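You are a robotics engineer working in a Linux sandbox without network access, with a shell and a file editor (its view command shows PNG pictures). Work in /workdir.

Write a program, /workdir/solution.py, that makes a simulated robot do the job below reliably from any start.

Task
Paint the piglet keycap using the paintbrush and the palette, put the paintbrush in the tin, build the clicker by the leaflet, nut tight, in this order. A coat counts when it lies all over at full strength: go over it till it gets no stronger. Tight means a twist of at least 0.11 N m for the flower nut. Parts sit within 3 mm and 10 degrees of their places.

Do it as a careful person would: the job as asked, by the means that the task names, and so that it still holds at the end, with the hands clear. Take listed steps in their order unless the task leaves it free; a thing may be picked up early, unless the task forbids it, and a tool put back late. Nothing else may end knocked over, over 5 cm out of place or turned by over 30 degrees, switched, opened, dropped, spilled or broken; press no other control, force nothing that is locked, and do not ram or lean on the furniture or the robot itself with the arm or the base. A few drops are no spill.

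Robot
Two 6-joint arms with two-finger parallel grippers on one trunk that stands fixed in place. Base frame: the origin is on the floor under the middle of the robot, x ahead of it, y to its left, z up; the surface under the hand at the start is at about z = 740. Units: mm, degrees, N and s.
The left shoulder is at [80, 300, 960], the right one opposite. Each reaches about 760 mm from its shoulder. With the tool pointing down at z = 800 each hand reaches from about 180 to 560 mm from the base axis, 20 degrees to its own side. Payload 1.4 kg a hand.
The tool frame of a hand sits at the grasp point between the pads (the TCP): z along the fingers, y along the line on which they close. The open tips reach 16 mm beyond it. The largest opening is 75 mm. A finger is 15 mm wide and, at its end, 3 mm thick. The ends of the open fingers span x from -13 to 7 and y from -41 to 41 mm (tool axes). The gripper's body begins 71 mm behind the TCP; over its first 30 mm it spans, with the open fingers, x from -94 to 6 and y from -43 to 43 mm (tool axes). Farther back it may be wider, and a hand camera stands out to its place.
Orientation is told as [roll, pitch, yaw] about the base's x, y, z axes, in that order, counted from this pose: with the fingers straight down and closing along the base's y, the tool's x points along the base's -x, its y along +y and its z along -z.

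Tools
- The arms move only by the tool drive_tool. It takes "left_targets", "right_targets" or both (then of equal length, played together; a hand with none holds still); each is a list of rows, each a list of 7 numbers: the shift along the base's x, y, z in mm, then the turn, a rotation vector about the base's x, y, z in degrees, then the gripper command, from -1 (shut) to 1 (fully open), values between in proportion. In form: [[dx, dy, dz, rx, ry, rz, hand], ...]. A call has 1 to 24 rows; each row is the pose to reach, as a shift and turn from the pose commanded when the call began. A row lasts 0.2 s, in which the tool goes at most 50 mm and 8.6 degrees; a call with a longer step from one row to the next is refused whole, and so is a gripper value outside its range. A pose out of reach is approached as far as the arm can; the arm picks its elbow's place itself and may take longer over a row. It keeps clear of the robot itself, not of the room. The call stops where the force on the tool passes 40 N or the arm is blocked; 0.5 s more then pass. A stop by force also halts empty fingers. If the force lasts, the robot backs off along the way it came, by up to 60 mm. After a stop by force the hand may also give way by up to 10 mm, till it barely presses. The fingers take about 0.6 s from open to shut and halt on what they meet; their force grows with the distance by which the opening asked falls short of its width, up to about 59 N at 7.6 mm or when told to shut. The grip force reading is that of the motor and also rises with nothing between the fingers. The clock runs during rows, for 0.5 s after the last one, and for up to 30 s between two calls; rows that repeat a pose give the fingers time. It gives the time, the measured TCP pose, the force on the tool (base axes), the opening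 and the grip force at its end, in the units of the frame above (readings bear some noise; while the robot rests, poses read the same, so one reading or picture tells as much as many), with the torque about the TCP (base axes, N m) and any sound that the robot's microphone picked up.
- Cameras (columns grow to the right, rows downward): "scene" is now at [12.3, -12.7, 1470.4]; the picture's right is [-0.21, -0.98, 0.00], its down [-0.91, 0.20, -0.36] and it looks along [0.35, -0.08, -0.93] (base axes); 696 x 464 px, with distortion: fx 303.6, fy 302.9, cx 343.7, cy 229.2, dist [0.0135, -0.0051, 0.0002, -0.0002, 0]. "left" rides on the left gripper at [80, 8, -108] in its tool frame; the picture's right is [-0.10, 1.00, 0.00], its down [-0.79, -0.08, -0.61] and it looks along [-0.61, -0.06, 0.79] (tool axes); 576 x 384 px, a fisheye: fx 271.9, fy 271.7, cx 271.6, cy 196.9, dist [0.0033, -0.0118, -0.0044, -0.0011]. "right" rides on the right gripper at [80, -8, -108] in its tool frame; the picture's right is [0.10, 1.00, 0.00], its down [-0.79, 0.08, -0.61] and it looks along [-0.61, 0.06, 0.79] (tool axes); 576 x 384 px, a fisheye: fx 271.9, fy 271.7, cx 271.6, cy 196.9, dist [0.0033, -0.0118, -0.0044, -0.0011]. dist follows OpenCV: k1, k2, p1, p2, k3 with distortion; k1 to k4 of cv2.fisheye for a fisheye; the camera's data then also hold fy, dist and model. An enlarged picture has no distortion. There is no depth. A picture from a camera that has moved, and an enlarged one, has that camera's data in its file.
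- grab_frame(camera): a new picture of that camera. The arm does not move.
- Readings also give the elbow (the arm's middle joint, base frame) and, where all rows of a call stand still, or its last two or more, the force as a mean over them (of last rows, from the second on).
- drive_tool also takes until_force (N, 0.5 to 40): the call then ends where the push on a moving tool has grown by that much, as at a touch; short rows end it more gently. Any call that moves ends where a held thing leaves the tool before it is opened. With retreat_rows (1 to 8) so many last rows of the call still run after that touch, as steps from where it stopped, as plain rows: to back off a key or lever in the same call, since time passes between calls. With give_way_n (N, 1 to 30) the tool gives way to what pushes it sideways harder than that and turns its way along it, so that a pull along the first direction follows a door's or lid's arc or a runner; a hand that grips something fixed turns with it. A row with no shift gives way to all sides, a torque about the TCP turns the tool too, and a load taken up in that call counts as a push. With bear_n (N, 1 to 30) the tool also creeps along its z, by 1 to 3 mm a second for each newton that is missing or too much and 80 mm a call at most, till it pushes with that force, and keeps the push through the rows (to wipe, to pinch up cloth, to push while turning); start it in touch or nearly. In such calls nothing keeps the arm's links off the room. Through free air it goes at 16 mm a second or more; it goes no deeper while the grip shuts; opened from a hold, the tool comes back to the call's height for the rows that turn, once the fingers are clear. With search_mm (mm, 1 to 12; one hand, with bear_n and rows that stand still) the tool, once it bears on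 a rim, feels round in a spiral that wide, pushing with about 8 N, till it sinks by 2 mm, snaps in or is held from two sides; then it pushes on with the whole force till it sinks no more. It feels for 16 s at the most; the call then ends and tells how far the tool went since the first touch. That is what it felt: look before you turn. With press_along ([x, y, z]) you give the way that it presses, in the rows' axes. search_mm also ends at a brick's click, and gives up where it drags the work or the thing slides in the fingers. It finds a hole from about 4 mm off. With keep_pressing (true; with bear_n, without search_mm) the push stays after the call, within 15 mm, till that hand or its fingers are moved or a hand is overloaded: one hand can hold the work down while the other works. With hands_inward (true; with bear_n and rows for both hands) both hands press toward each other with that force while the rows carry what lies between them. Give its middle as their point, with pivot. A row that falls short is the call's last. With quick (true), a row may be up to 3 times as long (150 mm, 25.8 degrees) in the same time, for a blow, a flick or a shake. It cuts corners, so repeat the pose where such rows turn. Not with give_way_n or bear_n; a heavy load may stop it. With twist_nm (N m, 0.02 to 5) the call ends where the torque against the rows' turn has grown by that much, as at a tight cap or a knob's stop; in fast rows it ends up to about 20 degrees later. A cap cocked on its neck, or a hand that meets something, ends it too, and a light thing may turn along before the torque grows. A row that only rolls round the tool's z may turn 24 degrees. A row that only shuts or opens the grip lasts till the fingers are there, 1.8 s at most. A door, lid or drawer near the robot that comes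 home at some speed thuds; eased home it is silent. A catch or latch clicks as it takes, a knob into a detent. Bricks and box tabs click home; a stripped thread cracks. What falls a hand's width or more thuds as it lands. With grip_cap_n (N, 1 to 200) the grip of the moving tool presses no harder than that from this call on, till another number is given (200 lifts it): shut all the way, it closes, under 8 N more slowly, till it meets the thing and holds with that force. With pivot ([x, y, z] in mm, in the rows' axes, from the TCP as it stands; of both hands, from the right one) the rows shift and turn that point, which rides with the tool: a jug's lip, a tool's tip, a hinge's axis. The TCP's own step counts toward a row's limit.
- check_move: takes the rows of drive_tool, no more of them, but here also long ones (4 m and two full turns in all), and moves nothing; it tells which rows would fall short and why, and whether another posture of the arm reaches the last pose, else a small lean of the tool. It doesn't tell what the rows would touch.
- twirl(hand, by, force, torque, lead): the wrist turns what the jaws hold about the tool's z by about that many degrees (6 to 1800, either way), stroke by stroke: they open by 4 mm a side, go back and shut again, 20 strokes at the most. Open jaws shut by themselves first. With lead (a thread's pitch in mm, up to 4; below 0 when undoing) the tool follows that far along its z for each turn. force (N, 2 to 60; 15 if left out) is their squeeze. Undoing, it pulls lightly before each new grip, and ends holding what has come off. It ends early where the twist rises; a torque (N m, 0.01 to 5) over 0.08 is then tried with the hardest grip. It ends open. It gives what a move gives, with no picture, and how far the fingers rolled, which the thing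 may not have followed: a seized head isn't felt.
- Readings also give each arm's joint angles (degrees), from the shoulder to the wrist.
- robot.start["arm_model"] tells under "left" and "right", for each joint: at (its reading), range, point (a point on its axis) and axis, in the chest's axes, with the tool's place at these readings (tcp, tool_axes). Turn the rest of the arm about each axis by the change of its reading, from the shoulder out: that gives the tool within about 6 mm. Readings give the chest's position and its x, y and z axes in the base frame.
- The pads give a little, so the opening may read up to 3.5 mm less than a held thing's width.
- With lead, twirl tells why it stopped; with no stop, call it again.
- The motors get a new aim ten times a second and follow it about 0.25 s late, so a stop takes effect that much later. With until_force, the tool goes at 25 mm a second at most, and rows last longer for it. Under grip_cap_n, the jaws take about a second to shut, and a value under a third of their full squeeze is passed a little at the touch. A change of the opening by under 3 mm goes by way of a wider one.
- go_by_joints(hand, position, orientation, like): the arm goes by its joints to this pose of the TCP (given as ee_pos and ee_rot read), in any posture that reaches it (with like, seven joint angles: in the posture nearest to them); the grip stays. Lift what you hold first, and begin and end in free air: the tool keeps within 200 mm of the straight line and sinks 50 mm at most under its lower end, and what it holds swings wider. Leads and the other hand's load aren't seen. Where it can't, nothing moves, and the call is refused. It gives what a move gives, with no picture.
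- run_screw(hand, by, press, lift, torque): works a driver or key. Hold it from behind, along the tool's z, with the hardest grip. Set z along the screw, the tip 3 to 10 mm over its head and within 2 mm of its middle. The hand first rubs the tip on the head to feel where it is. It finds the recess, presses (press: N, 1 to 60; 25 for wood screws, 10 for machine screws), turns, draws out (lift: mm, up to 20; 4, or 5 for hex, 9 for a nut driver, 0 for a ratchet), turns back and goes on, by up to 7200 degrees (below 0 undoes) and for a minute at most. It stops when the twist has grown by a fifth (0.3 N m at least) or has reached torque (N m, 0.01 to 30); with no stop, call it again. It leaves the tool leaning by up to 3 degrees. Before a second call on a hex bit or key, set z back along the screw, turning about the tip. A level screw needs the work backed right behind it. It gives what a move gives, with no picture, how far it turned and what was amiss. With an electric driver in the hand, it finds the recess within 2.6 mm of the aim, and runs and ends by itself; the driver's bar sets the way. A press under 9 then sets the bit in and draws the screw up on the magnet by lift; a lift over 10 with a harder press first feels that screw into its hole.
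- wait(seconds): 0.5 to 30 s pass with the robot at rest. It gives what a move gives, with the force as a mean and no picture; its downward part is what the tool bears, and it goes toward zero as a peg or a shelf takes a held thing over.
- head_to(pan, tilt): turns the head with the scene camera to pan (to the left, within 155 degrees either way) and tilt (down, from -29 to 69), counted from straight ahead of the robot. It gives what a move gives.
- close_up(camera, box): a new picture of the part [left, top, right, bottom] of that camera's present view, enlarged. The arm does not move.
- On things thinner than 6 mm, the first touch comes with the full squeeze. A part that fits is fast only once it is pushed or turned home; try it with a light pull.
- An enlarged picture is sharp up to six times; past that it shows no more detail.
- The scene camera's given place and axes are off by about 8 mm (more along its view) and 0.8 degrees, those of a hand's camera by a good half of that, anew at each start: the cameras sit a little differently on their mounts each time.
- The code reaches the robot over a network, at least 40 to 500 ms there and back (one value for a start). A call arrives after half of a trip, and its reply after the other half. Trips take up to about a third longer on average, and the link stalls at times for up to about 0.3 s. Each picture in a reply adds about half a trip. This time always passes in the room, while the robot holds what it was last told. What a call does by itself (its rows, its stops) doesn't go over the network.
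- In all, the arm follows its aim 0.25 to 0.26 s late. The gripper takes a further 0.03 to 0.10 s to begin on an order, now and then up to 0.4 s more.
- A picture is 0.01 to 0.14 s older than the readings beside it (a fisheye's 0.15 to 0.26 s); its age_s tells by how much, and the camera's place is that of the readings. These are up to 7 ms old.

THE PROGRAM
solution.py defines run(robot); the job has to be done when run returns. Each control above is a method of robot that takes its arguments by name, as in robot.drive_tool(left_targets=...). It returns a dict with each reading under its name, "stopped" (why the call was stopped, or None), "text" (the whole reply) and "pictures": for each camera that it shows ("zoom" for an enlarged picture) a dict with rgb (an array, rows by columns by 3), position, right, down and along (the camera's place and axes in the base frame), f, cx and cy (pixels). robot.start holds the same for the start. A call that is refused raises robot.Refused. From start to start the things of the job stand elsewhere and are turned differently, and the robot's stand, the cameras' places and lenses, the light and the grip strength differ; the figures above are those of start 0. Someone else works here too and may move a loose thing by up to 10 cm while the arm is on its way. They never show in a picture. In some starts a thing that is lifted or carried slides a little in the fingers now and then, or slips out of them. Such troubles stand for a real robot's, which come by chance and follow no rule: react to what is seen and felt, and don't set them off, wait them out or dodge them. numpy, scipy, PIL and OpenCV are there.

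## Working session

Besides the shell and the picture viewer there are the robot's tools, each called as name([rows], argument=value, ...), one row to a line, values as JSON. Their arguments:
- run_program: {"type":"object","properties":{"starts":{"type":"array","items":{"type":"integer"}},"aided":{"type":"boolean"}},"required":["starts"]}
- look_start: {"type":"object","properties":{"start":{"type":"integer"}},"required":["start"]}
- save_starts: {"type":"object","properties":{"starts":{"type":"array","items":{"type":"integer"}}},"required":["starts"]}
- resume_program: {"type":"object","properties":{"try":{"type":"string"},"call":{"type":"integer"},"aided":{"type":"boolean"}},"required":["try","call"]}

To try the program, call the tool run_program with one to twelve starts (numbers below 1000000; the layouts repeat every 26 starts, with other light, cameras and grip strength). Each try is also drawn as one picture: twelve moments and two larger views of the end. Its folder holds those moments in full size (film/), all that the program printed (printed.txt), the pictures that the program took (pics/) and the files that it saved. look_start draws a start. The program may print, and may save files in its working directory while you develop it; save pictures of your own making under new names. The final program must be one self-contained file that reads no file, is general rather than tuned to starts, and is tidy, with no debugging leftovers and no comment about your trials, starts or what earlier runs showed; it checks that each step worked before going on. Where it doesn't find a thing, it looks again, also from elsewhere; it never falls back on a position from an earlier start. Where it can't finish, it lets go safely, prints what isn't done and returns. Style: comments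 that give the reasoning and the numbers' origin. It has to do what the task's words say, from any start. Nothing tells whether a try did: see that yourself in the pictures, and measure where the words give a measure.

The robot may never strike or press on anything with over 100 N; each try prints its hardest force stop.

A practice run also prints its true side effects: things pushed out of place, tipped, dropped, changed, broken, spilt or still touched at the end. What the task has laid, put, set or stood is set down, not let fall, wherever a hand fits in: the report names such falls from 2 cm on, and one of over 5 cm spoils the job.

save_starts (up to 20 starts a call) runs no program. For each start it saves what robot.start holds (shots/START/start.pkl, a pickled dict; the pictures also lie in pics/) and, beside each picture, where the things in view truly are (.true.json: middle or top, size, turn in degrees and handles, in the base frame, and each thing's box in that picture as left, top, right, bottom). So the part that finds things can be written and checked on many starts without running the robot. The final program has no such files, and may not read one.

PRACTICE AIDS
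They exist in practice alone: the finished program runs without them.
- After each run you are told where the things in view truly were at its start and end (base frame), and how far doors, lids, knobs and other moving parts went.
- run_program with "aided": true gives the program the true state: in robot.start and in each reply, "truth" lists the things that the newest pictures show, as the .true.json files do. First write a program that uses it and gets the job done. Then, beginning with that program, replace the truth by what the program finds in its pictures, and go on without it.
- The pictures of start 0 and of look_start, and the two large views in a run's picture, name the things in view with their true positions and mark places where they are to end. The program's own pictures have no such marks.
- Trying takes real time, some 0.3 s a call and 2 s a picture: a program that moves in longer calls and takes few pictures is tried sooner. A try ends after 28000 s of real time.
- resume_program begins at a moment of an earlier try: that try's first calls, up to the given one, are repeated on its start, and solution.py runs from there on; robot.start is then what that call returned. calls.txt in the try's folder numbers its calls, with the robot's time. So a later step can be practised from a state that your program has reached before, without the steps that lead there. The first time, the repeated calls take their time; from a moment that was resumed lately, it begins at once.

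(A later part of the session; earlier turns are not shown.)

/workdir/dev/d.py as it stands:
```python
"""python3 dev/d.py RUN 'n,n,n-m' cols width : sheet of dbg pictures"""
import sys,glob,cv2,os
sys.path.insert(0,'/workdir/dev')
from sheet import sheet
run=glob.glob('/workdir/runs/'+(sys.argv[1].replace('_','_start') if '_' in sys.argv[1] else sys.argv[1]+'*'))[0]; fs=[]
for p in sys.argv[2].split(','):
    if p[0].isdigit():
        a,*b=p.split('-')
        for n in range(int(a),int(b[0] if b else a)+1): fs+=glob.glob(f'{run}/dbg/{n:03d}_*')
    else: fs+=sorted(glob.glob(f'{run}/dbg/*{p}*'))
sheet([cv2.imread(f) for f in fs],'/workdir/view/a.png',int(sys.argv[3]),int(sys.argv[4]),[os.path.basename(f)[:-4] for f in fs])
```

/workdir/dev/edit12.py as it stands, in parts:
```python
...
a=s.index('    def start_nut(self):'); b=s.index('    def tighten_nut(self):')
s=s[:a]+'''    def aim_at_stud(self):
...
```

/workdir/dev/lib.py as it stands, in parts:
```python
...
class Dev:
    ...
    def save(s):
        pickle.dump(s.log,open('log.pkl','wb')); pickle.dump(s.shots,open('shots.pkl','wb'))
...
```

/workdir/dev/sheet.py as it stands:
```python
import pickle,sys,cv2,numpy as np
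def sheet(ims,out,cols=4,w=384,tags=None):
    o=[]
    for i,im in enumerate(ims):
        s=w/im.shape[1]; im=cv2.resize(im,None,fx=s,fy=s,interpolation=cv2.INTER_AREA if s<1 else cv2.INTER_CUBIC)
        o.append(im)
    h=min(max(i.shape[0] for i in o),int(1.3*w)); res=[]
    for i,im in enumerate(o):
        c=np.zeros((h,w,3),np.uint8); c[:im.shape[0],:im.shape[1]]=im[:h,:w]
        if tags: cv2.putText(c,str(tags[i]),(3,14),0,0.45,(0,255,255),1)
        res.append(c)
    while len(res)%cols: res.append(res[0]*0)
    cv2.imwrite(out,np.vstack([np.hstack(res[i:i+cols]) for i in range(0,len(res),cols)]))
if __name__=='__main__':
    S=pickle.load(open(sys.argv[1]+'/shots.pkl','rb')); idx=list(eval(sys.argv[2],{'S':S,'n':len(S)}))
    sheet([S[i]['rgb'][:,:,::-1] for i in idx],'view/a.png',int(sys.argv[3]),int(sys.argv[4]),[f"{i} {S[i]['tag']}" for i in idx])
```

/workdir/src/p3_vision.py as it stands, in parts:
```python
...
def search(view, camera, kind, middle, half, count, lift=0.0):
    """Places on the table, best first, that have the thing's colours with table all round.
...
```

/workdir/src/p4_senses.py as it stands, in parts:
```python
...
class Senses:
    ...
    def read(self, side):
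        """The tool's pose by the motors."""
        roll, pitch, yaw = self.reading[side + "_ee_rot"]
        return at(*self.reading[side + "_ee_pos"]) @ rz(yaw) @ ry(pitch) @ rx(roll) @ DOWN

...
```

```bash
cd /workdir/src; sed -n 1,317p p2_shapes.py
```

```text
# ---------------------------------------------------------------------------------------------
# The things as the cameras see them. Each has its frame at the middle of its underside, x along
# its length. All sizes are measured on the parts in enlarged pictures.
# ---------------------------------------------------------------------------------------------

SECTION_POINTS = 12


class Shape:
    """A thing's outline as short edge pieces.

    A piece has a direction and a cross-section; the point of the section that stands out
    farthest as seen from the camera lies on the outline. `contrast` is the mix of red, green and
    blue, or the lesser of two mixes, that is higher inside the outline than outside. Solids hide
    the pieces of lower layers.
    """

    def __init__(self):
        self.sections = np.zeros((0, SECTION_POINTS, 3))
        self.directions = np.zeros((0, 3))
        self.contrasts = np.zeros((0, 2, 3))
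        self.layers = np.zeros(0)
        self.solids = []

    def add_pieces(self, sections, directions, contrast, layer):
        count = len(sections)
        pick = np.linspace(0, sections.shape[1] - 1, SECTION_POINTS).round().astype(int)
        self.sections = np.concatenate([self.sections, sections[:, pick]])
        self.directions = np.vstack([self.directions, np.broadcast_to(directions, (count, 3))])
        self.contrasts = np.vstack([self.contrasts, np.broadcast_to(contrast, (count, 2, 3))])
        self.layers = np.r_[self.layers, np.full(count, layer)]

    def add_slab(self, outline, low, high, contrast, layer=0, top=0.0, foot=0.0, walls=False):
        """An outline drawn up from low to high, with its top and foot edges rounded."""
        along = unit(np.roll(outline, -1, 0) - np.roll(outline, 1, 0))
        inward = np.cross((0, 0, 1), along)
        arc = np.linspace(0, np.pi / 2, SECTION_POINTS // 2)
        inset = np.r_[foot * (1 - np.cos(arc)), top * (1 - np.cos(arc))]
        height = np.r_[low + foot * (1 - np.sin(arc)), high - top * (1 - np.sin(arc))]
        sections = outline[:, None] + inward[:, None] * inset[:, None]
        sections[..., 2] = height
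        self.add_pieces(sections, along, contrast, layer)
        self.solids.append((sections[:, [0, 5, 6, 9, 11]].reshape(-1, 3), layer))
        if walls:
            # Tall, narrow parts show mostly their upright edges.
            heading = np.radians(np.arange(15, 360, 30))
            outermost = outline[(outline[:, :2] @ [np.cos(heading), np.sin(heading)]).argmax(0)]
            rings = np.array([outermost + (0, 0, z) for z in np.arange(low + 1, high - top, 1.5)])
            for way in (1, -1):
                self.add_pieces(rings, (0, 0, way), contrast, layer)
        return self

    def add_rim(self, outline, height, contrast, layer=0):
        """A flat outline that hides nothing: a hole's mouth or a patch of colour."""
        along = unit(np.roll(outline, -1, 0) - np.roll(outline, 1, 0))
        self.add_pieces(outline[:, None] + (0, 0, height), along, contrast, layer)
        return self

    def add_dome(self, middle, a, b, angle, height, contrast):
        around = np.linspace(0, 2 * np.pi, int(8 + 3 * (a + b)), endpoint=False)[:, None]
        rise = np.linspace(0, 1.3, SECTION_POINTS)
        sections = np.stack(np.broadcast_arrays(a * np.cos(around) * np.cos(rise),
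                                                b * np.sin(around) * np.cos(rise),
                                                height * np.sin(rise)), -1)
        along = unit(np.c_[-a * np.sin(around), b * np.cos(around), 0 * around])
        self.add_pieces(apply(at(*middle) @ rz(angle), sections), apply(rz(angle), along),
                        contrast, 0)

    def add_line(self, start, end, contrast, spacing=1.5):
        """A straight edge, with the thing on its left as the camera sees it."""
        start, end = np.array(start, float), np.array(end, float)
        points = np.linspace(start, end, max(4, int(norm(end - start) / spacing)))[1:-1]
        self.add_pieces(points[:, None], unit(end - start), contrast, 0)

    def add_rod(self, xs, radii, contrast):
        """A round rod along x."""
        x = np.arange(xs[0] + 1, xs[-1] - 0.9, 2.0)
        radius = np.interp(x, xs, radii)[:, None]
        arc = np.radians(np.linspace(-55, 55, SECTION_POINTS))
        for way in (1, -1):
            sections = np.stack(np.broadcast_arrays(x[:, None], -way * radius * np.cos(arc),
                                                    radius * np.sin(arc)), -1)
            self.add_pieces(sections, (way, 0, 0), contrast, 0)

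    def add_shape(self, other, pose, layer=0, edges=True):
        if edges:
            self.sections = np.concatenate([self.sections, apply(pose, other.sections)])
            self.directions = np.vstack([self.directions, other.directions @ pose[:3, :3].T])
            self.contrasts = np.vstack([self.contrasts, other.contrasts])
            self.layers = np.r_[self.layers, other.layers + layer]
        self.solids += [(apply(pose, points), own + layer) for points, own in other.solids]
        return self

    def points(self):
        return self.sections.reshape(-1, 3)


def rounded(length, width, radius, spacing, x=0.0):
    """Evenly spaced points round a rectangle with rounded corners, anticlockwise."""
    angle = np.radians(np.concatenate([np.linspace(a, a + 90, 16) for a in (0, 90, 180, 270)]))
    corner = np.repeat([(1, 1), (-1, 1), (-1, -1), (1, -1)], 16, 0)
    path = (corner * (length / 2 - radius, width / 2 - radius)
            + radius * np.c_[np.cos(angle), np.sin(angle)])
    path = np.vstack([path, path[0]])
    run = np.r_[0, np.cumsum(norm(np.diff(path, axis=0)))]
    where = np.linspace(0, run[-1], 4 * int(run[-1] / spacing / 4 + 1), endpoint=False)
    return np.c_[x + np.interp(where, run, path[:, 0]), np.interp(where, run, path[:, 1]),
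                 0 * where]


# Contrasts against the blue table; each is about nil for the table's own colour, so that a
# shadow's edge does not count.
PALE, GREEN, YELLOW, RED = (1, 0, -0.6), (0, 1, -0.85), (0.5, 0.5, -0.7), (1, -0.5, -0.2)
WHITE = (PALE, (-0.14, 0, 0.46))        # nil for the yellow cover as well
DARK, RED_ON_PALE, HANDLE = (-0.33, -0.33, -0.33), (0, -0.5, -0.5), (1, -0.7, -0.3)

SWITCH_X = (-78.0, -40.0, -2.0, 36.0)
STUD_X = 85.0
BASE_TOP, HOUSING_TOP, STEM_TOP, STUD_TOP = 18.0, 28.0, 40.0, 37.8
COVER_HEIGHT, CAP_HEIGHT, NUT_HEIGHT = 8.0, 13.5, 14.0
BRUSH_RADIUS, BRUSH_TIP = 4.4, 97.0         # the tip from the middle
FERRULE = np.array([(53.0, 0, 8.7), (83.0, 0, 7.4)])        # the top of its two ends
COAT = 0.9                                  # how thick the paint lies
POOL_X = -30.0                              # the pink pool in the palette

# The leaflet's order from the far end to the nut, every face with its top to the base's +y.
CAPS = ("hen", "cow", "panda", "piglet")
COVER_TOP, CAP_SEAT = BASE_TOP + COVER_HEIGHT, 34.0
SEATS = {"cover": up(BASE_TOP), "nut": at(STUD_X, 0, COVER_TOP),
         **{animal: at(x, 0, CAP_SEAT) for x, animal in zip(SWITCH_X, CAPS)}}

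# The raised marks of each face: x (mirrored where not nil), y, half axes, angle, height and how
# much they darken the green channel.
FACES = {
    "hen": [(4.0, 8.4, 2.5, 3.7, -23, 1.55, 1), (0, 9.2, 2.24, 4.1, 0, 1.8, 1),
            (1.2, -8.0, 1.24, 2.2, 0, 0.75, 1), (5.5, -1.0, 1.44, 1.66, 0, 0.8, 1),
            (0, -3.4, 2.94, 2.34, 0, 1.4, 0.35)],
    "cow": [(10.1, 6.9, 4.4, 3.05, 42, 1.7, 1), (4.6, 0.5, 1.15, 1.32, 0, 0.8, 1)],
    "panda": [(8.5, 1.0, 4.3, 3.2, -35, 1.25, 1), (0, -2.5, 1.93, 1.35, 0, 0.8, 1),
              (3.0, 8.0, 1.14, 1.14, 0, 0.8, 1), (0, 8.5, 1.15, 1.53, 0, 0.8, 1)],
    "piglet": [(6.0, 1.0, 1.12, 1.3, 0, 0.75, 1), (0, -4.0, 4.3, 3.15, 0, 1.2, 0.45),
               (0, 9.0, 2.9, 1.6, 0, 1.0, 0.45)],
}


def face_marks(animal):
    for x, y, a, b, angle, height, ink in FACES[animal]:
        for mirror in (1, -1) if x else (1,):
            yield mirror * x, y, a, b, mirror * angle, height, ink


def cap_shape(animal=None, painted=()):
    """painted: the walls that bear a coat, each by the turn that takes the -x wall to it."""
    shape = Shape().add_slab(rounded(29, 29, 4.5, 1.0), 0, CAP_HEIGHT, WHITE, top=2.8)
    for yaw in painted:     # a coat stands out beyond the wall's rounded edges
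        sections = apply(rz(-yaw), shape.sections)
        coated = sections[:, 0, 0] < -13.4
        sections[coated, :, 0] = -14.5 - COAT
        sections[coated, :, 2] = np.linspace(-0.7, 12.3, SECTION_POINTS)
        shape.sections = apply(rz(yaw), sections)
        shape.directions[coated] = apply(rz(yaw), (0, -1, 0))
    for x, y, a, b, angle, height, _ in face_marks(animal) if animal else ():
        shape.add_dome((x, y, CAP_HEIGHT), a, b, angle, height, RED_ON_PALE)
    return shape


def base_shape(parts=()):
    """The base with the parts that have been built on to it."""
    shape = Shape().add_slab(rounded(215, 48, 10, 3), 2, BASE_TOP, GREEN, top=2, foot=1.5)
    covered = "cover" in parts
    for x, animal in zip(SWITCH_X, CAPS):
        if animal not in parts:
            if covered:     # the dark housing and the hole round it show as one
                shape.add_slab(rounded(17.3, 17.3, 1, 2, x), COVER_TOP, HOUSING_TOP, (0, -1, 0), 2,
                               top=2)
            else:
                shape.add_slab(rounded(15.6, 15.6, 1, 2, x), BASE_TOP, HOUSING_TOP, (0, -1, 0), 2,
                               top=1, walls=True)
            shape.add_slab(rounded(6.5, 6.5, 0.5, 1.2, x), HOUSING_TOP, STEM_TOP, (1, -1, 0), 3,
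                           top=0.5, walls=True)
    if "nut" not in parts:
        shape.add_slab(rounded(6, 6, 3, 1.2, STUD_X), COVER_TOP + 0.5, STUD_TOP,
                       (0, -0.6, 0.4) if covered else (1, -1, 0.3), 2, top=1.5, walls=True)
    # The nut may be turned any way, and the caps hide one another; so these only hide.
    for name in parts:
        part = cap_shape() if name in CAPS else nut_shape() if name == "nut" else cover_shape()
        shape.add_shape(part, SEATS[name], 1 if name == "cover" else 4, edges=name == "cover")
    return shape


def stud_shape():
    """The grey stud against the yellow cover, without its foot, which stands in a dark hole."""
    shape = Shape().add_slab(rounded(6, 6, 3, 0.4, STUD_X), COVER_TOP, STUD_TOP, (0, -0.5, 0.5),
                             top=1.6, walls=True)
    shape.solids.append((rounded(9, 9, 4.5, 1, STUD_X) + (0, 0, COVER_TOP), 1))
    return shape


def cover_shape(holes=False):
    shape = Shape().add_slab(rounded(211, 44, 9, 3), 0, COVER_HEIGHT, YELLOW, top=0.8)
    if holes:
        for x in SWITCH_X:
            shape.add_rim(rounded(17.3, 17.3, 0.1, 2, x), COVER_HEIGHT, (-0.6, -0.6, 0.4))
        shape.add_rim(rounded(7.6, 7.6, 3.8, 1.2, STUD_X), COVER_HEIGHT, (-0.6, -0.6, 0.4))
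    return shape


def nut_shape():
    """Five lobes, one of them along +x, on a narrow collar that is hidden from above."""
    around = np.linspace(0, 2 * np.pi, 80, endpoint=False)
    reach = 12.88 + 0.92 * np.cos(5 * around)
    outline = np.c_[reach * np.cos(around), reach * np.sin(around), 0 * around]
    shape = Shape().add_slab(outline, 3.6, NUT_HEIGHT, RED, top=0.4, foot=0.4)
    return shape.add_rim(rounded(6.86, 6.86, 3.43, 1), NUT_HEIGHT, (-1, -0.3, -0.3))


def brush_shape():
    """The red handle and the ferrule, the tip toward +x."""
    shape = Shape()
    shape.add_rod((-100, -75, -50, -25, 0, 25, 53), (2.5, 3.2, 3.7, 4.0, 4.3, 4.4, 4.3), HANDLE)
    shape.add_rod((53, 83), (4.3, 3.0), PALE)
    shape.add_line((53, -3, 3), (53, 3, 3), HANDLE, 0.6)
    shape.add_line((-100, 2, 0), (-100, -2, 0), HANDLE, 0.6)
    return Shape().add_shape(shape, up(BRUSH_RADIUS))


def palette_shape():
    """The flat top with the mouths of its wells; the walls are too dim to tell from the table."""
    shape = Shape().add_rim(rounded(126, 72, 6, 3), 10, (0.5, 0.3, 0))
    shape.add_rim(rounded(52, 60, 0.1, 3, POOL_X), 10, (0, -0.7, -0.3))
    for x, y in itertools.product((18, 46), (-16.5, 16.5)):
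        shape.add_rim(rounded(22, 27, 0.1, 4, x) + (0, y, 0), 10, DARK)
    return shape


def leaflet_shape():
    """The sheet, from the middle of its foot; it leans away along +x."""
    shape, top = Shape(), (LEAFLET_LEAN * 265, 0, 265)
    shape.add_line((0, 210, 0), (0, -210, 0), PALE, 6)
    shape.add_line((0, -210, 0), np.multiply(top, 0.3) + (0, -210, 0), PALE, 6)
    shape.add_line(np.multiply(top, 0.3) + (0, 210, 0), (0, 210, 0), PALE, 6)
    return shape


LEAFLET_LEAN = 0.5      # mm back for each mm up


class Kind:
    """What is known of a thing beforehand.

    size is its box. It is searched for by its patches (length, width, middle along x, colours),
    turned by each of yaws; they look the same if the thing lies in one of the ways `others`.
    The thing itself looks the same after a turn by `period`. Its underside lies at one of the
    heights `lifts` over the table.
    """

    def __init__(self, shape, size, patches, yaws, others=(rz(0),), period=360, lifts=(0.0,)):
        self.shape, self.size, self.patches, self.yaws = shape, np.array(size, float), patches, yaws
        self.others, self.period, self.lifts = others, period, lifts

    def corners(self):
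        return np.array(list(itertools.product((-0.5, 0.5), (-0.5, 0.5), (0, 1)))) * self.size


def cap_kind(animal, painted=()):
    return Kind(cap_shape(animal, painted), (29, 29, CAP_HEIGHT + 1.5),
                [(29, 29, 0, ["white", "pink", "rose"])], range(0, 90, 15))


EITHER_WAY = (rz(0), rz(180))
REDS = ["pink", "rose", "red"]
KINDS = {
    "base": Kind(base_shape(), (215, 48, STEM_TOP), [(215, 48, 0, ["green"])], range(0, 180, 4),
                 EITHER_WAY),
    "cover": Kind(cover_shape(True), (211, 44, COVER_HEIGHT), [(211, 44, 0, ["yellow", "wood"])],
                  range(0, 180, 4), EITHER_WAY),
    "leaflet": Kind(leaflet_shape(), (60, 420, 0), [(30, 420, 15, ["white"])], range(-20, 21, 2)),
    "tin": Kind(Shape().add_rim(rounded(250, 70, 8.4, 4), 18, PALE), (250, 70, 18),
                [(250, 70, 0, ["white"])], range(0, 180, 4), period=180),
    "palette": Kind(palette_shape(), (126, 72, 10),
                    [(126, 72, 0, ["white", "pink"]), (40, 46, POOL_X, REDS)], range(0, 360, 8)),
    # The brush lies on its rest, in the tin or on the table.
    "brush": Kind(brush_shape(), (200, 9, 9), [(153, 6, -23.5, REDS)], range(0, 180, 3),
                  [at(x, 0, 0) @ way for x in (-8, 0, 8) for way in (rz(0), rz(180) @ at(47, 0, 0))],
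                  lifts=(17.6, 0.0)),
    "nut": Kind(nut_shape(), (27.6, 27.6, NUT_HEIGHT), [(23, 23, 0, REDS)], (0,),
                [rz(angle) for angle in (0, 18, 36, 54)], period=72),
    **{animal: cap_kind(animal) for animal in CAPS},
}
BLANK_CAP, STUD = cap_shape(), stud_shape()

# Cross-sections of a finger from its tip back: z, the rear edge's x and the thickness. The edge
# on the camera's side runs straight.
FINGER = [(15.6, -5.0, 3.0), (-11.0, -27.0, 7.7), (-40.4, -72.0, 20.0), (-66.0, -90.0, 26.0)]
FINGER_FRONT = 6.3
GRIPPER_BODY = np.vstack([rounded(100, 86, 10, 15, -44) + (0, 0, z) for z in (-64, -101)])


def finger_solids(width):
    """Both fingers as convex pieces in the tool's frame."""
    return [np.array([(x, way * (width / 2 + y), z) for z, rear, thick in sections
                      for x in (FINGER_FRONT, rear) for y in (0, thick)])
            for way in (1, -1) for sections in zip(FINGER, FINGER[1:])]


def fingers_shape(width):
    """The edges that outline the open fingers in the hand's own camera."""
    shape = Shape()
    for way in (1, -1):
        inner = [(rear, way * width / 2, z) for z, rear, _ in FINGER[1::-1]]
        outer = [(FINGER_FRONT, way * (width / 2 + thick), z) for z, _, thick in FINGER[:3]]
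        path = (inner + [(FINGER_FRONT, way * width / 2, FINGER[0][0])] + outer)[::-way]
        for start, end in zip(path, path[1:]):
            shape.add_line(start, end, DARK, norm(np.subtract(start, end)) / 12)
    return shape
```

```bash
cd /workdir; python3 dev/d.py 053_3 '251,256-260' 3 520
```

```text
(no output)
```

View /workdir/view/a.png

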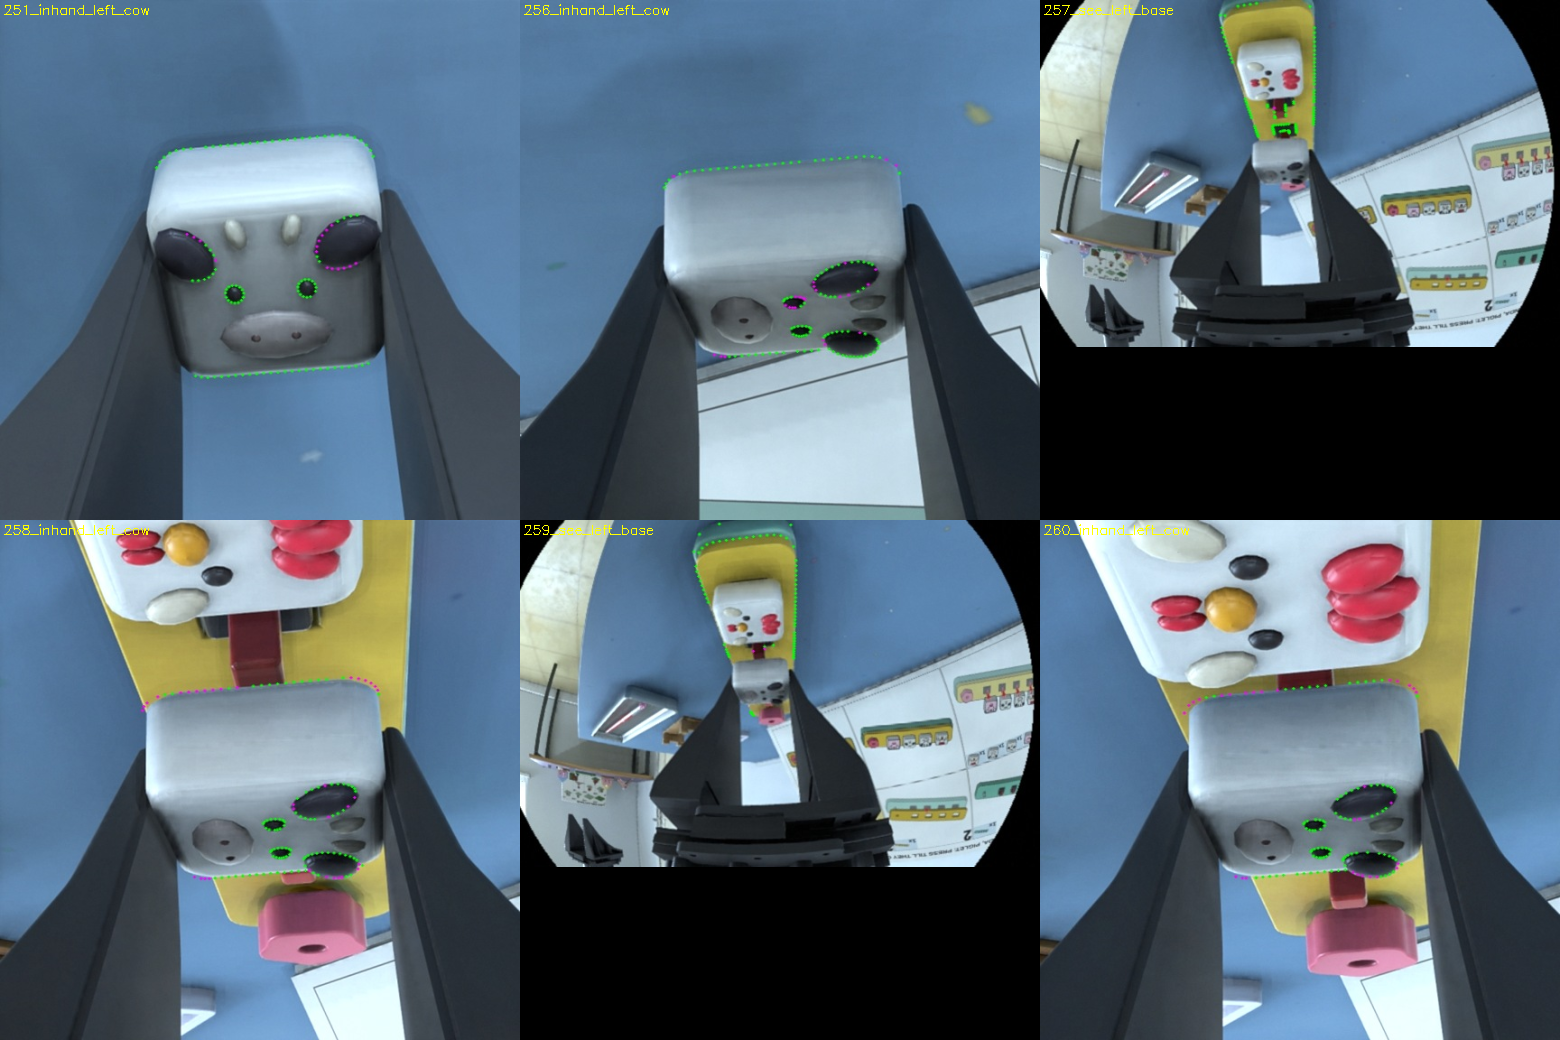

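```bash
cd /workdir; cat > dev/u22.py <<'E'
import re,glob,numpy as np
rows=[]
for f in sorted(glob.glob('/workdir/runs/04[0-3]*/log.txt')+glob.glob('/workdir/runs/053*/log.txt')):
    L=open(f).read().split('\n'); cur=None
    for i,l in enumerate(L):
        m=re.search(r'at grasp left (hen|cow|panda|piglet) \[(.*?)\]',l)
        if m:
            g=np.array(m[2].split(),float); cur=dict(f=f.split('/')[-2],name=m[1],g=g,looks=[],hov=[]); rows.append(cur)
        m=re.search(r'in hand left (hen|cow|panda|piglet) (\S+) (\d+) \[(.*?)\] \[(.*?)\] \[(.*?)\]',l)
        if m and cur: cur['looks'].append(np.array(m[4].split(),float)[:3])
        m=re.search(r'hover (hen|cow|panda|piglet) \[(.*?)\]',l)
        if m and cur:
            c=np.array(re.search(r'\[([-\d., ]+)\] (\S+)',L[i+1].split('truth')[1])[1].split(','),float)
            mb=re.search(r'\[([-\d., ]+)\] (\S+)',L[i+2].split('truth')[1]); b=np.array(mb[1].split(','),float); yaw=np.radians(float(mb[2]))
            d=c-b; x=d[0]*np.cos(yaw)+d[1]*np.sin(yaw)-dict(hen=-78,cow=-40,panda=-2,piglet=36)[m[1]]; y=-d[0]*np.sin(yaw)+d[1]*np.cos(yaw)
            e=np.array(m[2].split(),float)
            cur['hov'].append([x,y,x-e[0],y-e[1],c[2]-747-e[2]]); cur.setdefault('n',len(cur['looks']))
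        m=re.search(r'pressed \w+ (\w+)',l)
        if m and cur: cur['hov'][-1].append(m[1]=='True')
np.set_printoptions(precision=1,suppress=True,linewidth=200)
for r in rows:
    if r['hov']:
        print(r['f'][:3],r['f'][9:],r['name'],r['g'][3:].round(),'first',r['looks'][0],'sum',np.sum(r['looks'][:r['n']],0),'| true xy, err xyz, click',*[np.array(h) for h in r['hov'][:2]])
E
python3 dev/u22.py
```

```text
041 25 hen [0. 0. 0.] first [-0.5  0.   0.5] sum [-0.6  0.   0.4] | true xy, err xyz, click [-0.8 -1.6 -0.6 -1.5 -0.6  1. ]
041 25 cow [  0.  -0. 180.] first [1.3 0.  0.3] sum [1.5 0.  0.4] | true xy, err xyz, click [-0.3 -0.2 -0.1  0.1  0.4  1. ]
041 25 panda [ 47.  -0. 174.] first [ 1.  -0.   0.5] sum [0.2 0.  0.1] | true xy, err xyz, click [0.6 0.4 0.9 0.8 0.8 1. ]
042 25 piglet [  0.  -0. 180.] first [0.9 0.1 1. ] sum [0.9 0.1 1. ] | true xy, err xyz, click [-0.2 -0.1 -0.2  0.4  1.7  1. ]
043 10 hen [0. 0. 0.] first [-0.1  0.1  0.6] sum [-0.1  0.1 -1.2] | true xy, err xyz, click [0.6 1.2 1.1 0.6 0.7 1. ]
043 10 cow [0. 0. 0.] first [-0.3  0.2  0.4] sum [-0.5  0.1  0.6] | true xy, err xyz, click [ 1.7  0.9  1.6  0.3 -0.5  1. ]
043 10 panda [0. 0. 0.] first [-1.3  0.1  0.6] sum [-1.4  0.1  0.9] | true xy, err xyz, click [ 0.6  0.3  0.6 -0.2  1.2  1. ]
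043 10 piglet [0. 0. 0.] first [0.3 0.2 0.7] sum [0.  0.2 1.3] | true xy, err xyz, click [0.4 0.3 0.5 0.9 1.7 1. ]
043 21 hen [  0.  -0. 180.] first [ 0.1 -0.1  0.6] sum [ 0.3 -0.1  0.8] | true xy, err xyz, click [-0.  -0.7 -0.  -0.2  0.   1. ]
043 21 cow [  0.  -0. 180.] first [ 0.8 -0.1  0.3] sum [ 1.  -0.1  0.5] | true xy, err xyz, click [-0.   0.6 -0.3  0.2  0.3  1. ]
043 21 panda [  0.  -0. 180.] first [ 0.8 -0.1 -0.1] sum [ 0.8 -0.  -3.6] | true xy, err xyz, click [ 0.  -0.1  0.   0.   0.6  1. ]
043 21 piglet [  0.  -0. 180.] first [0.3 0.1 1. ] sum [0.5 0.2 1.4] | true xy, err xyz, click [ 2.  -0.7  2.  -0.7  0.9  1. ]
053 13 hen [0. 0. 0.] first [0.  0.1 0. ] sum [-0.2  0.1  0.4] | true xy, err xyz, click [-0.1  0.1 -0.2 -0.5 -0.2  1. ]
053 13 cow [0. 0. 0.] first [-0.3  0.1 -0.7] sum [-0.6  0.1 -0.2] | true xy, err xyz, click [ 0.9  0.   0.9 -0.2 -0.7  1. ]
053 13 panda [0. 0. 0.] first [-0.   0.1  0.7] sum [-0.3  0.2  1.2] | true xy, err xyz, click [-1.  -0.8 -0.8 -0.6 -0.1  1. ]
053 13 piglet [  0. -30.   0.] first [-2.6  0.2  1.2] sum [-2.4  0.2  1. ] | true xy, err xyz, click [ 0.1  0.1 -0.5 -0.1  0.4  1. ]
053 15 hen [ 23.  -0. 178.] first [ 0.7 -0.1  0.8] sum [ 1.4 -0.2  1.3] | true xy, err xyz, click [-1.3  1.6 -1.6  1.1 -0.9  0. ] [-0.6  0.4 -0.9  0.4 -0.3  1. ]
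053 15 cow [ 23.  -0. 178.] first [ 0.9 -0.1  1. ] sum [ 1.6 -0.3  1.5] | true xy, err xyz, click [-1.2  0.7 -0.4 -0.4 -0.3  1. ]
053 15 panda [  0.  -0. 180.] first [ 0.6 -0.1  0.7] sum [ 0.7 -0.1  0.7] | true xy, err xyz, click [ 0.3  1.5 -0.1  1.6 -0.1  1. ]
053 15 piglet [  0.  -0. 180.] first [-0.2  0.1  1.2] sum [ 0.4 -0.   2.1] | true xy, err xyz, click [ 0.4  0.6  0.7  0.9 -0.3  1. ]
053 3 hen [  0. -15.   0.] first [-1.6  0.1  0.6] sum [-1.9  0.2  0.9] | true xy, err xyz, click [ 0.2 -1.5  0.2 -0.9  0.2  1. ]
053 3 cow [  0. -30.   0.] first [-1.3  0.1  0.4] sum [-3.2  0.1  1.2] | true xy, err xyz, click [ 2.5 -0.1  3.6 -0.5 -0.4  0. ] [ 3.2  0.6  3.5  0.5 -0.3  0. ]
053 3 panda [  0. -30.   0.] first [-1.7  0.1  0.5] sum [-4.   0.3 -2.6] | true xy, err xyz, click [-0.1  0.7  0.2  0.3 -0.1  1. ]
053 3 piglet [  0. -42.   0.] first [ 2.8 -0.5 -0.8] sum [ 3.5 -0.7 -0.8] | true xy, err xyz, click [-6.3 -0.5 -7.3 -0.1  1.8  1. ]
053 5 hen [0. 0. 0.] first [-1.3  0.   0.5] sum [-1.4 -0.   0.6] | true xy, err xyz, click [ 0.9 -0.1  0.6 -0.6 -1.2  1. ]
053 5 cow [0. 0. 0.] first [ 0.1 -0.1  0.5] sum [ 0.3 -0.1 -5. ] | true xy, err xyz, click [-0.2  0.6 -0.1  0.1 -0.7  1. ]
053 5 panda [  0.  -0. 180.] first [ 0.4  0.1 -0. ] sum [0.6 0.1 0.3] | true xy, err xyz, click [2.  0.  2.  0.2 0.6 1. ]
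053 5 piglet [  0.  -0. 180.] first [0.7 0.2 0.7] sum [1.  0.2 1.3] | true xy, err xyz, click [ 3.1  1.   2.1 -0.2  0.6  0. ] [ 0.1  0.2  0.1 -0.2  1.2  1. ]
053 6 hen [  0. -15.   0.] first [-0.3  0.1 -0. ] sum [-0.6  0.2  0.2] | true xy, err xyz, click [ 2.  -2.   1.3 -1.9  0.7  0. ] [ 0.  -1.   0.3 -1.1 -0.5  1. ]
053 6 cow [  0. -15.   0.] first [-0.9  0.1  0.3] sum [-1.3  0.2  0.7] | true xy, err xyz, click [ 0.  -2.   0.6 -1.6 -0.2  1. ]
053 6 panda [  0. -15.   0.] first [0.3 0.2 0.3] sum [-0.1  0.2  0.7] | true xy, err xyz, click [ 0.   0.   0.1 -0.8  0.5  1. ]
053 6 piglet [  0. -30.   0.] first [-1.4  0.   1.3] sum [-2.   0.3  1.6] | true xy, err xyz, click [ 2.  -3.   2.1 -2.7  0.   0. ] [-1.  -0.  -0.8  0.5 -0.   1. ]
```

```bash
cd /workdir; grep -v '> drive' runs/053_start0/log.txt | tail -32 | cut -c1-220; ls runs/053_start0/film; cat src/p1_geometry.py | sed -n 60,149p
```

```text
[54 71]   truth palette [400.0, -224.0, 745.0] -104.00 0 [740.0, 750.0] | est [ 412.19 -217.15 -102.54]
[54 71]   truth brush [310.0, -308.0, 762.0] 2.00 90 [757.0, 768.0] | est [ 323.46 -299.1    92.98]
[54 71]   truth nut [244.0, 279.0, 747.0] 67.00 0 [740.0, 754.0] | est [244.28 281.31  -4.18]
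[54 71]   truth hen [354.0, 281.0, 747.0] 106.00 0 [740.0, 754.0] | est [354.93 286.32 107.55]
[54 71]   truth cow [388.0, 50.0, 747.0] -85.00 0 [740.0, 754.0] | est [393.48  55.77 -84.08]
[54 71]   truth piglet [246.0, 120.0, 747.0] -40.00 0 [740.0, 754.0] | est [250.35 122.88 -38.79]
[54 71]   truth panda [209.0, 194.0, 747.0] -91.00 0 [740.0, 754.0] | est [211.32 196.39 -89.16]
[54 71] STEP paint the piglet's first wall 
[55 73] route left 0 30 1.00 
[58 80] not there left piglet 0.00 0 [2.71 1.39 1.28 0.27 0.45 0.58] #53
[60 80] candidate left piglet panda [210.35 198.88] 0.73 171 0.83 #54
[61 80] candidate left piglet piglet [180.35  82.88] 0.92 109 0.62 #55
[61 80] see left piglet share 0.92 seen 0.62 chi 4798 [28.45 78.23 -1.83 -0.52 -0.61  4.61] [0.11 0.45 0.41 0.25 0.26 0.24] #56
[61 80] TROUBLE paint the piglet's first wall the piglet has been moved 
[61 80] STEP paint the piglet's first wall 
[61 80] TROUBLE paint the piglet's first wall the piglet is out of reach 
[61 80] STEP paint the piglet's first wall 
[61 80] TROUBLE paint the piglet's first wall the piglet is out of reach 
[61 80] STEP paint the piglet's first wall 
[61 80] TROUBLE paint the piglet's first wall the piglet is out of reach 
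[61 80] STEP paint the piglet's first wall 
[61 80] TROUBLE paint the piglet's first wall the piglet is out of reach 
[61 80] STEP paint the piglet's first wall 
[61 80] TROUBLE paint the piglet's first wall the piglet is out of reach 
[61 80] STEP paint the piglet's first wall 
[61 80] TROUBLE paint the piglet's first wall the piglet is out of reach 
[61 80] STEP paint the piglet's first wall 
[61 80] TROUBLE paint the piglet's first wall the piglet is out of reach 
[61 80] STEP let go 
[61 80] STEP take the hands away 
[61 80] route left 0 15 1.00 
[63 93] END real 85.15
00_0s.png
01_5s.png
02_21s.png
03_26s.png
04_32s.png
05_42s.png
06_48s.png
07_59s.png
08_64s.png
09_71s.png
10_91s.png
11_94s.png
def inv(pose):
    return np.linalg.inv(pose)


def apply(pose, points):
    return np.asarray(points, float) @ pose[:3, :3].T + pose[:3, 3]


def to_pose(six):
    """A shift and a rotation vector as a pose."""
    return at(*six[:3]) @ turn(six[3:])


def to_six(pose):
    return np.r_[pose[:3, 3], np.degrees(cv2.Rodrigues(pose[:3, :3].copy())[0][:, 0])]


def gap(start, end):
    """Where `end` lies in the frame of `start`."""
    return to_six(inv(start) @ end)


def shift_between(start, end):
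    """The shift and turn in the base's axes, as drive_tool takes them."""
    return np.r_[end[:3, 3] - start[:3, 3], to_six(end @ inv(start))[3:]]


def yaw_of(pose):
    return np.degrees(np.arctan2(pose[1, 0], pose[0, 0]))


def tilt_of(pose):
    return np.degrees(np.arccos(np.clip(pose[2, 2], -1, 1)))


def norm(vectors):
    return np.linalg.norm(vectors, axis=-1)


def unit(vectors):
    return vectors / (norm(vectors)[..., None] + 1e-12)


# ---------------------------------------------------------------------------------------------
# Arm kinematics. The lengths are those of robot.start["arm_model"]. The joints are counted as
# swing, shoulder, elbow, wrist pitch, wrist tilt and roll, alike for both arms.
# ---------------------------------------------------------------------------------------------

DOWN = np.diag([-1.0, 1.0, -1.0, 1.0])      # the tool with its fingers straight down
SHOULDER_OUT, UPPER_ARM, FOREARM, ELBOW_BEND, WRIST_DROP = 20.0, 264.0, 252.24, 13.76, 74.3
WRIST_TO_TCP = at(44.0, 0.0, 166.0)


def arm_root(side):
    return at(60.0, 300.0 * SIDE[side], 960.0)


def arm_frames(side, q):
    """The frames of the elbow, the wrist's pitch joint and the tool."""
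    elbow = arm_root(side) @ rz(q[0]) @ at(SHOULDER_OUT, 0, 0) @ ry(q[1]) @ up(UPPER_ARM)
    wrist = elbow @ ry(q[2] - ELBOW_BEND) @ up(FOREARM) @ ry(q[3] + ELBOW_BEND - 180)
    return elbow, wrist, wrist @ up(-WRIST_DROP) @ rx(q[4]) @ rz(q[5]) @ DOWN @ WRIST_TO_TCP


def forward(side, q):
    return arm_frames(side, q)[2]


def inverse(side, tool):
    """The joint angles with the elbow up; out of reach, the arm is stretched."""
    wrist = inv(arm_root(side)) @ tool @ inv(WRIST_TO_TCP) @ DOWN
    swing = np.degrees(np.arctan2(wrist[1, 3], wrist[0, 3]))
    m = rz(-swing) @ wrist
    pitch = np.arctan2(m[0, 2], m[2, 2])
    out = m[0, 3] - SHOULDER_OUT + WRIST_DROP * np.sin(pitch)
    high = m[2, 3] + WRIST_DROP * np.cos(pitch)
    cosine = (out ** 2 + high ** 2 - UPPER_ARM ** 2 - FOREARM ** 2) / (2 * UPPER_ARM * FOREARM)
    cosine = min(1.0, max(-1.0, cosine))
    bend = np.arccos(cosine)
    shoulder = np.degrees(np.arctan2(out, high)
                          - np.arctan2(FOREARM * np.sin(bend), UPPER_ARM + FOREARM * cosine))
    elbow = np.degrees(bend) + ELBOW_BEND
    return np.array([swing, shoulder, elbow, np.degrees(pitch) + 180 - shoulder - elbow,
                     np.degrees(np.arcsin(-m[1, 2])), np.degrees(np.arctan2(m[1, 0], m[1, 1]))])


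def joint_room(q):
    """Degrees left to the nearest joint limit; an elbow under 30 is too nearly straight."""
    return min(q[2] - 30, 175 - q[2], 88 - abs(q[3]), 88 - abs(q[4]), 118 - abs(q[5]))
```

View /workdir/runs/053_start0/film.png

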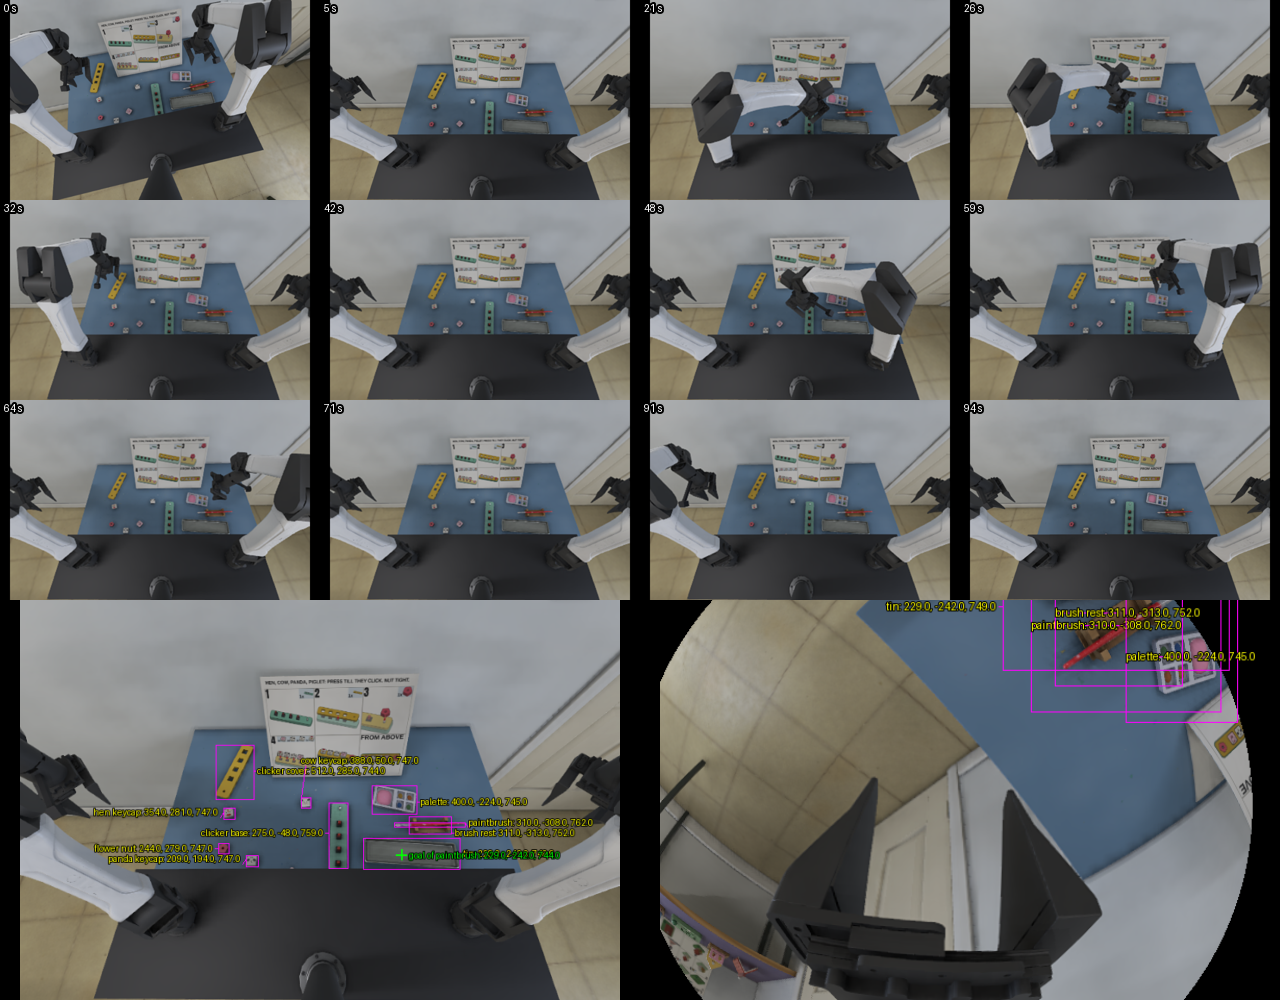

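```bash
cd /workdir; ls runs/053_start0/pics | tr '\n' ' '; cat runs/053_start0/calls.txt | sed -n 52,64p | cut -c1-200
```

```text
000_left.json 000_left.png 000_right.json 000_right.png 000_scene.json 000_scene.png 003_scene.json 003_scene.png 004_zoom.json 004_zoom.png 005_zoom.json 005_zoom.png 006_zoom.json 006_zoom.png 007_zoom.json 007_zoom.png 008_zoom.json 008_zoom.png 009_zoom.json 009_zoom.png 011_zoom.json 011_zoom.png 012_zoom.json 012_zoom.png 013_zoom.json 013_zoom.png 014_zoom.json 014_zoom.png 015_zoom.json 015_zoom.png 016_zoom.json 016_zoom.png 017_left.json 017_left.png 020_left.json 020_left.png 021_left.json 021_left.png 022_zoom.json 022_zoom.png 024_left.json 024_left.png 026_left.json 026_left.png 027_zoom.json 027_zoom.png 030_left.json 030_left.png 031_zoom.json 031_zoom.png 033_left.json 033_left.png 034_left.json 034_left.png 036_zoom.json 036_zoom.png 037_zoom.json 037_zoom.png 040_right.json 040_right.png 042_right.json 042_right.png 044_right.json 044_right.png 045_zoom.json 045_zoom.png 046_zoom.json 046_zoom.png 049_right.json 049_right.png 050_right.json 050_right.png 051_zoom.json 051_zoom.png 054_right.json 054_right.png 055_zoom.json 055_zoom.png 056_zoom.json 056_zoom.png 057_zoom.json 057_zoom.png 060_right.json 060_right.png 061_zoom.json 061_zoom.png 062_zoom.json 062_zoom.png 063_zoom.json 063_zoom.png 070_zoom.json 070_zoom.png 071_left.json 071_left.png 072_zoom.json 072_zoom.png 073_zoom.json 073_zoom.png 52 65.6 s close_up
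53 66.1 s close_up
54 71.3 s drive_tool
55 72.7 s drive_tool
56 78.2 s drive_tool
57 80.4 s drive_tool
58 80.7 s close_up
59 81.1 s grab_frame
60 81.5 s close_up
61 82.1 s close_up
62 91.4 s drive_tool
63 93.4 s drive_tool
```

```bash
cd /workdir; python3 -c "
from PIL import Image
import glob
fs=['runs/053_start0/pics/%s.png'%n for n in ('071_left','021_left','024_left','026_left','042_right','044_right')]
im=Image.new('RGB',(576*3,384*2))
for k,f in enumerate(fs): im.paste(Image.open(f),(576*(k%3),384*(k//3)))
im.save('view/a.png')"
```

```text
(no output)
```

View /workdir/view/a.png

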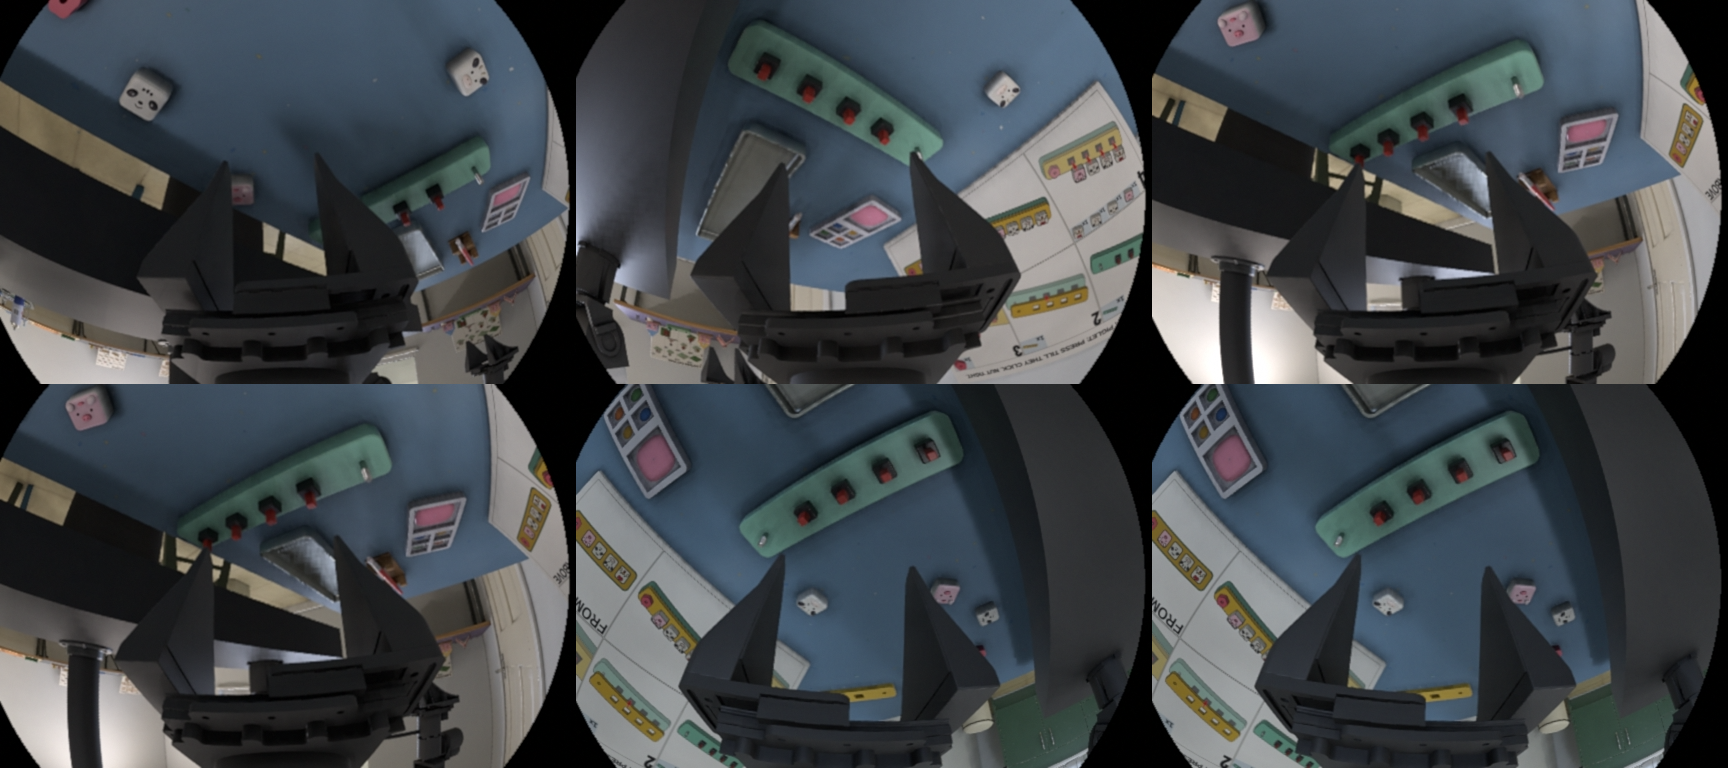

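```bash
cd /workdir/dev; sed -n 1,25p u13.py; cat lib.py | head -20; cat fake.py | head -50
```

```text
from v import *
def mk(s):
    v=object.__new__(View); v.__dict__.update(s['view']); v.rgb=s['rgb'].astype(np.float32); return v
def scr(s,eye,load=True):
    if eye=='scene': return []
    r=[apply(inv(s['mounts'][eye]),so) for so in [GRIPPER_BODY]+finger_solids(s["widths"][eye])]
    if load and eye in s['loads']: r.append(apply(s['loads'][eye][1],KINDS[s['loads'][eye][0]].shape.points()))
    return r
if __name__=='__main__':
  S=pickle.load(open('/workdir/runs/041_start25/sights.pkl','rb'))
  for s in S:
    a=s['a']; n=s['n']
    if s['pose'] is None or n>70: continue
    if a[2]=='base':
        parts=['cover','nut']+list(CAPS[:sum(n>k for k in (26,34,42))])
        f=Fit(mk(s),base_shape(parts),s['pose'],np.array((3,3,3,1,1,3)),3,scr(s,a[1]))
    elif a[2] in CAPS:
        f=Fit(mk(s),cap_shape(a[2],QUARTERS if a[2]=='piglet' else ()),s['pose'],np.array((2,2,2,3,3,3)),3,scr(s,a[1],False))
    else: continue
    print(n,a,round(f.share,2),f.count,gap(s['pose'],f.pose))
import numpy as np, cv2, pickle, time
from scipy.spatial.transform import Rotation as Rot
R0=np.diag([-1.,1,-1])
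def rotv(v): return Rot.from_rotvec(np.radians(v)).as_matrix()
def vec(R): return np.degrees(Rot.from_matrix(R).as_rotvec())
def rpy(a): return Rot.from_euler('xyz',a,degrees=True).as_matrix()@R0
def pose(R,p):
    T=np.eye(4);T[:3,:3]=R;T[:3,3]=p;return T
def inv(T): return pose(T[:3,:3].T,-T[:3,:3].T@T[:3,3])
def campose(p):
    R=np.array([p['right'],p['down'],p['along']],float).T
    u,_,v=np.linalg.svd(R); return pose(u@v,p['position'])
def proj(p,X):
    X=np.asarray(X,float); m=p.get('model'); f=p['f']; fy=p.get('fy',f)
    x,y=X[...,0]/X[...,2],X[...,1]/X[...,2]
    if m=='fisheye':
        r=np.hypot(X[...,0],X[...,1])+1e-9; t=np.arctan2(r,X[...,2]); k=p['dist']; t2=t*t
        s=t*(1+t2*(k[0]+t2*(k[1]+t2*(k[2]+t2*k[3]))))/r; x,y=X[...,0]*s,X[...,1]*s
    elif m=='radial':
        k=p['dist']; r2=x*x+y*y; s=1+r2*(k[0]+r2*(k[1]+r2*k[4]))
from v import *
import json
from plan import layout
class FR:
    def __init__(s,n): s.start=pickle.load(open(f'/workdir/shots/{n}/start.pkl','rb'))
def fake(n,cls=None,empty=False):
    job=(cls or Builder)(FR(n)); job.log=lambda *a,**k:None; T=layout(n)
    for k in TN:
        if TN[k] in T: job.note_place(k,tpose(T,k),17.6 if k=='brush' else 0)
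    job.note_place('leaflet',on_table(*json.load(open('/workdir/dev/leaflets.json'))[str(n)],0))
    job.fixtures['rest']=job.place('brush')@at(-5,0,-5),np.array([55,20,13.])
    job.table_top=np.vstack([apply(job.place(k),job.kinds[k].corners())[:,:2] for k in job.lifts])
    if empty: job.lifts={}; del job.fixtures['rest']
    return job
```

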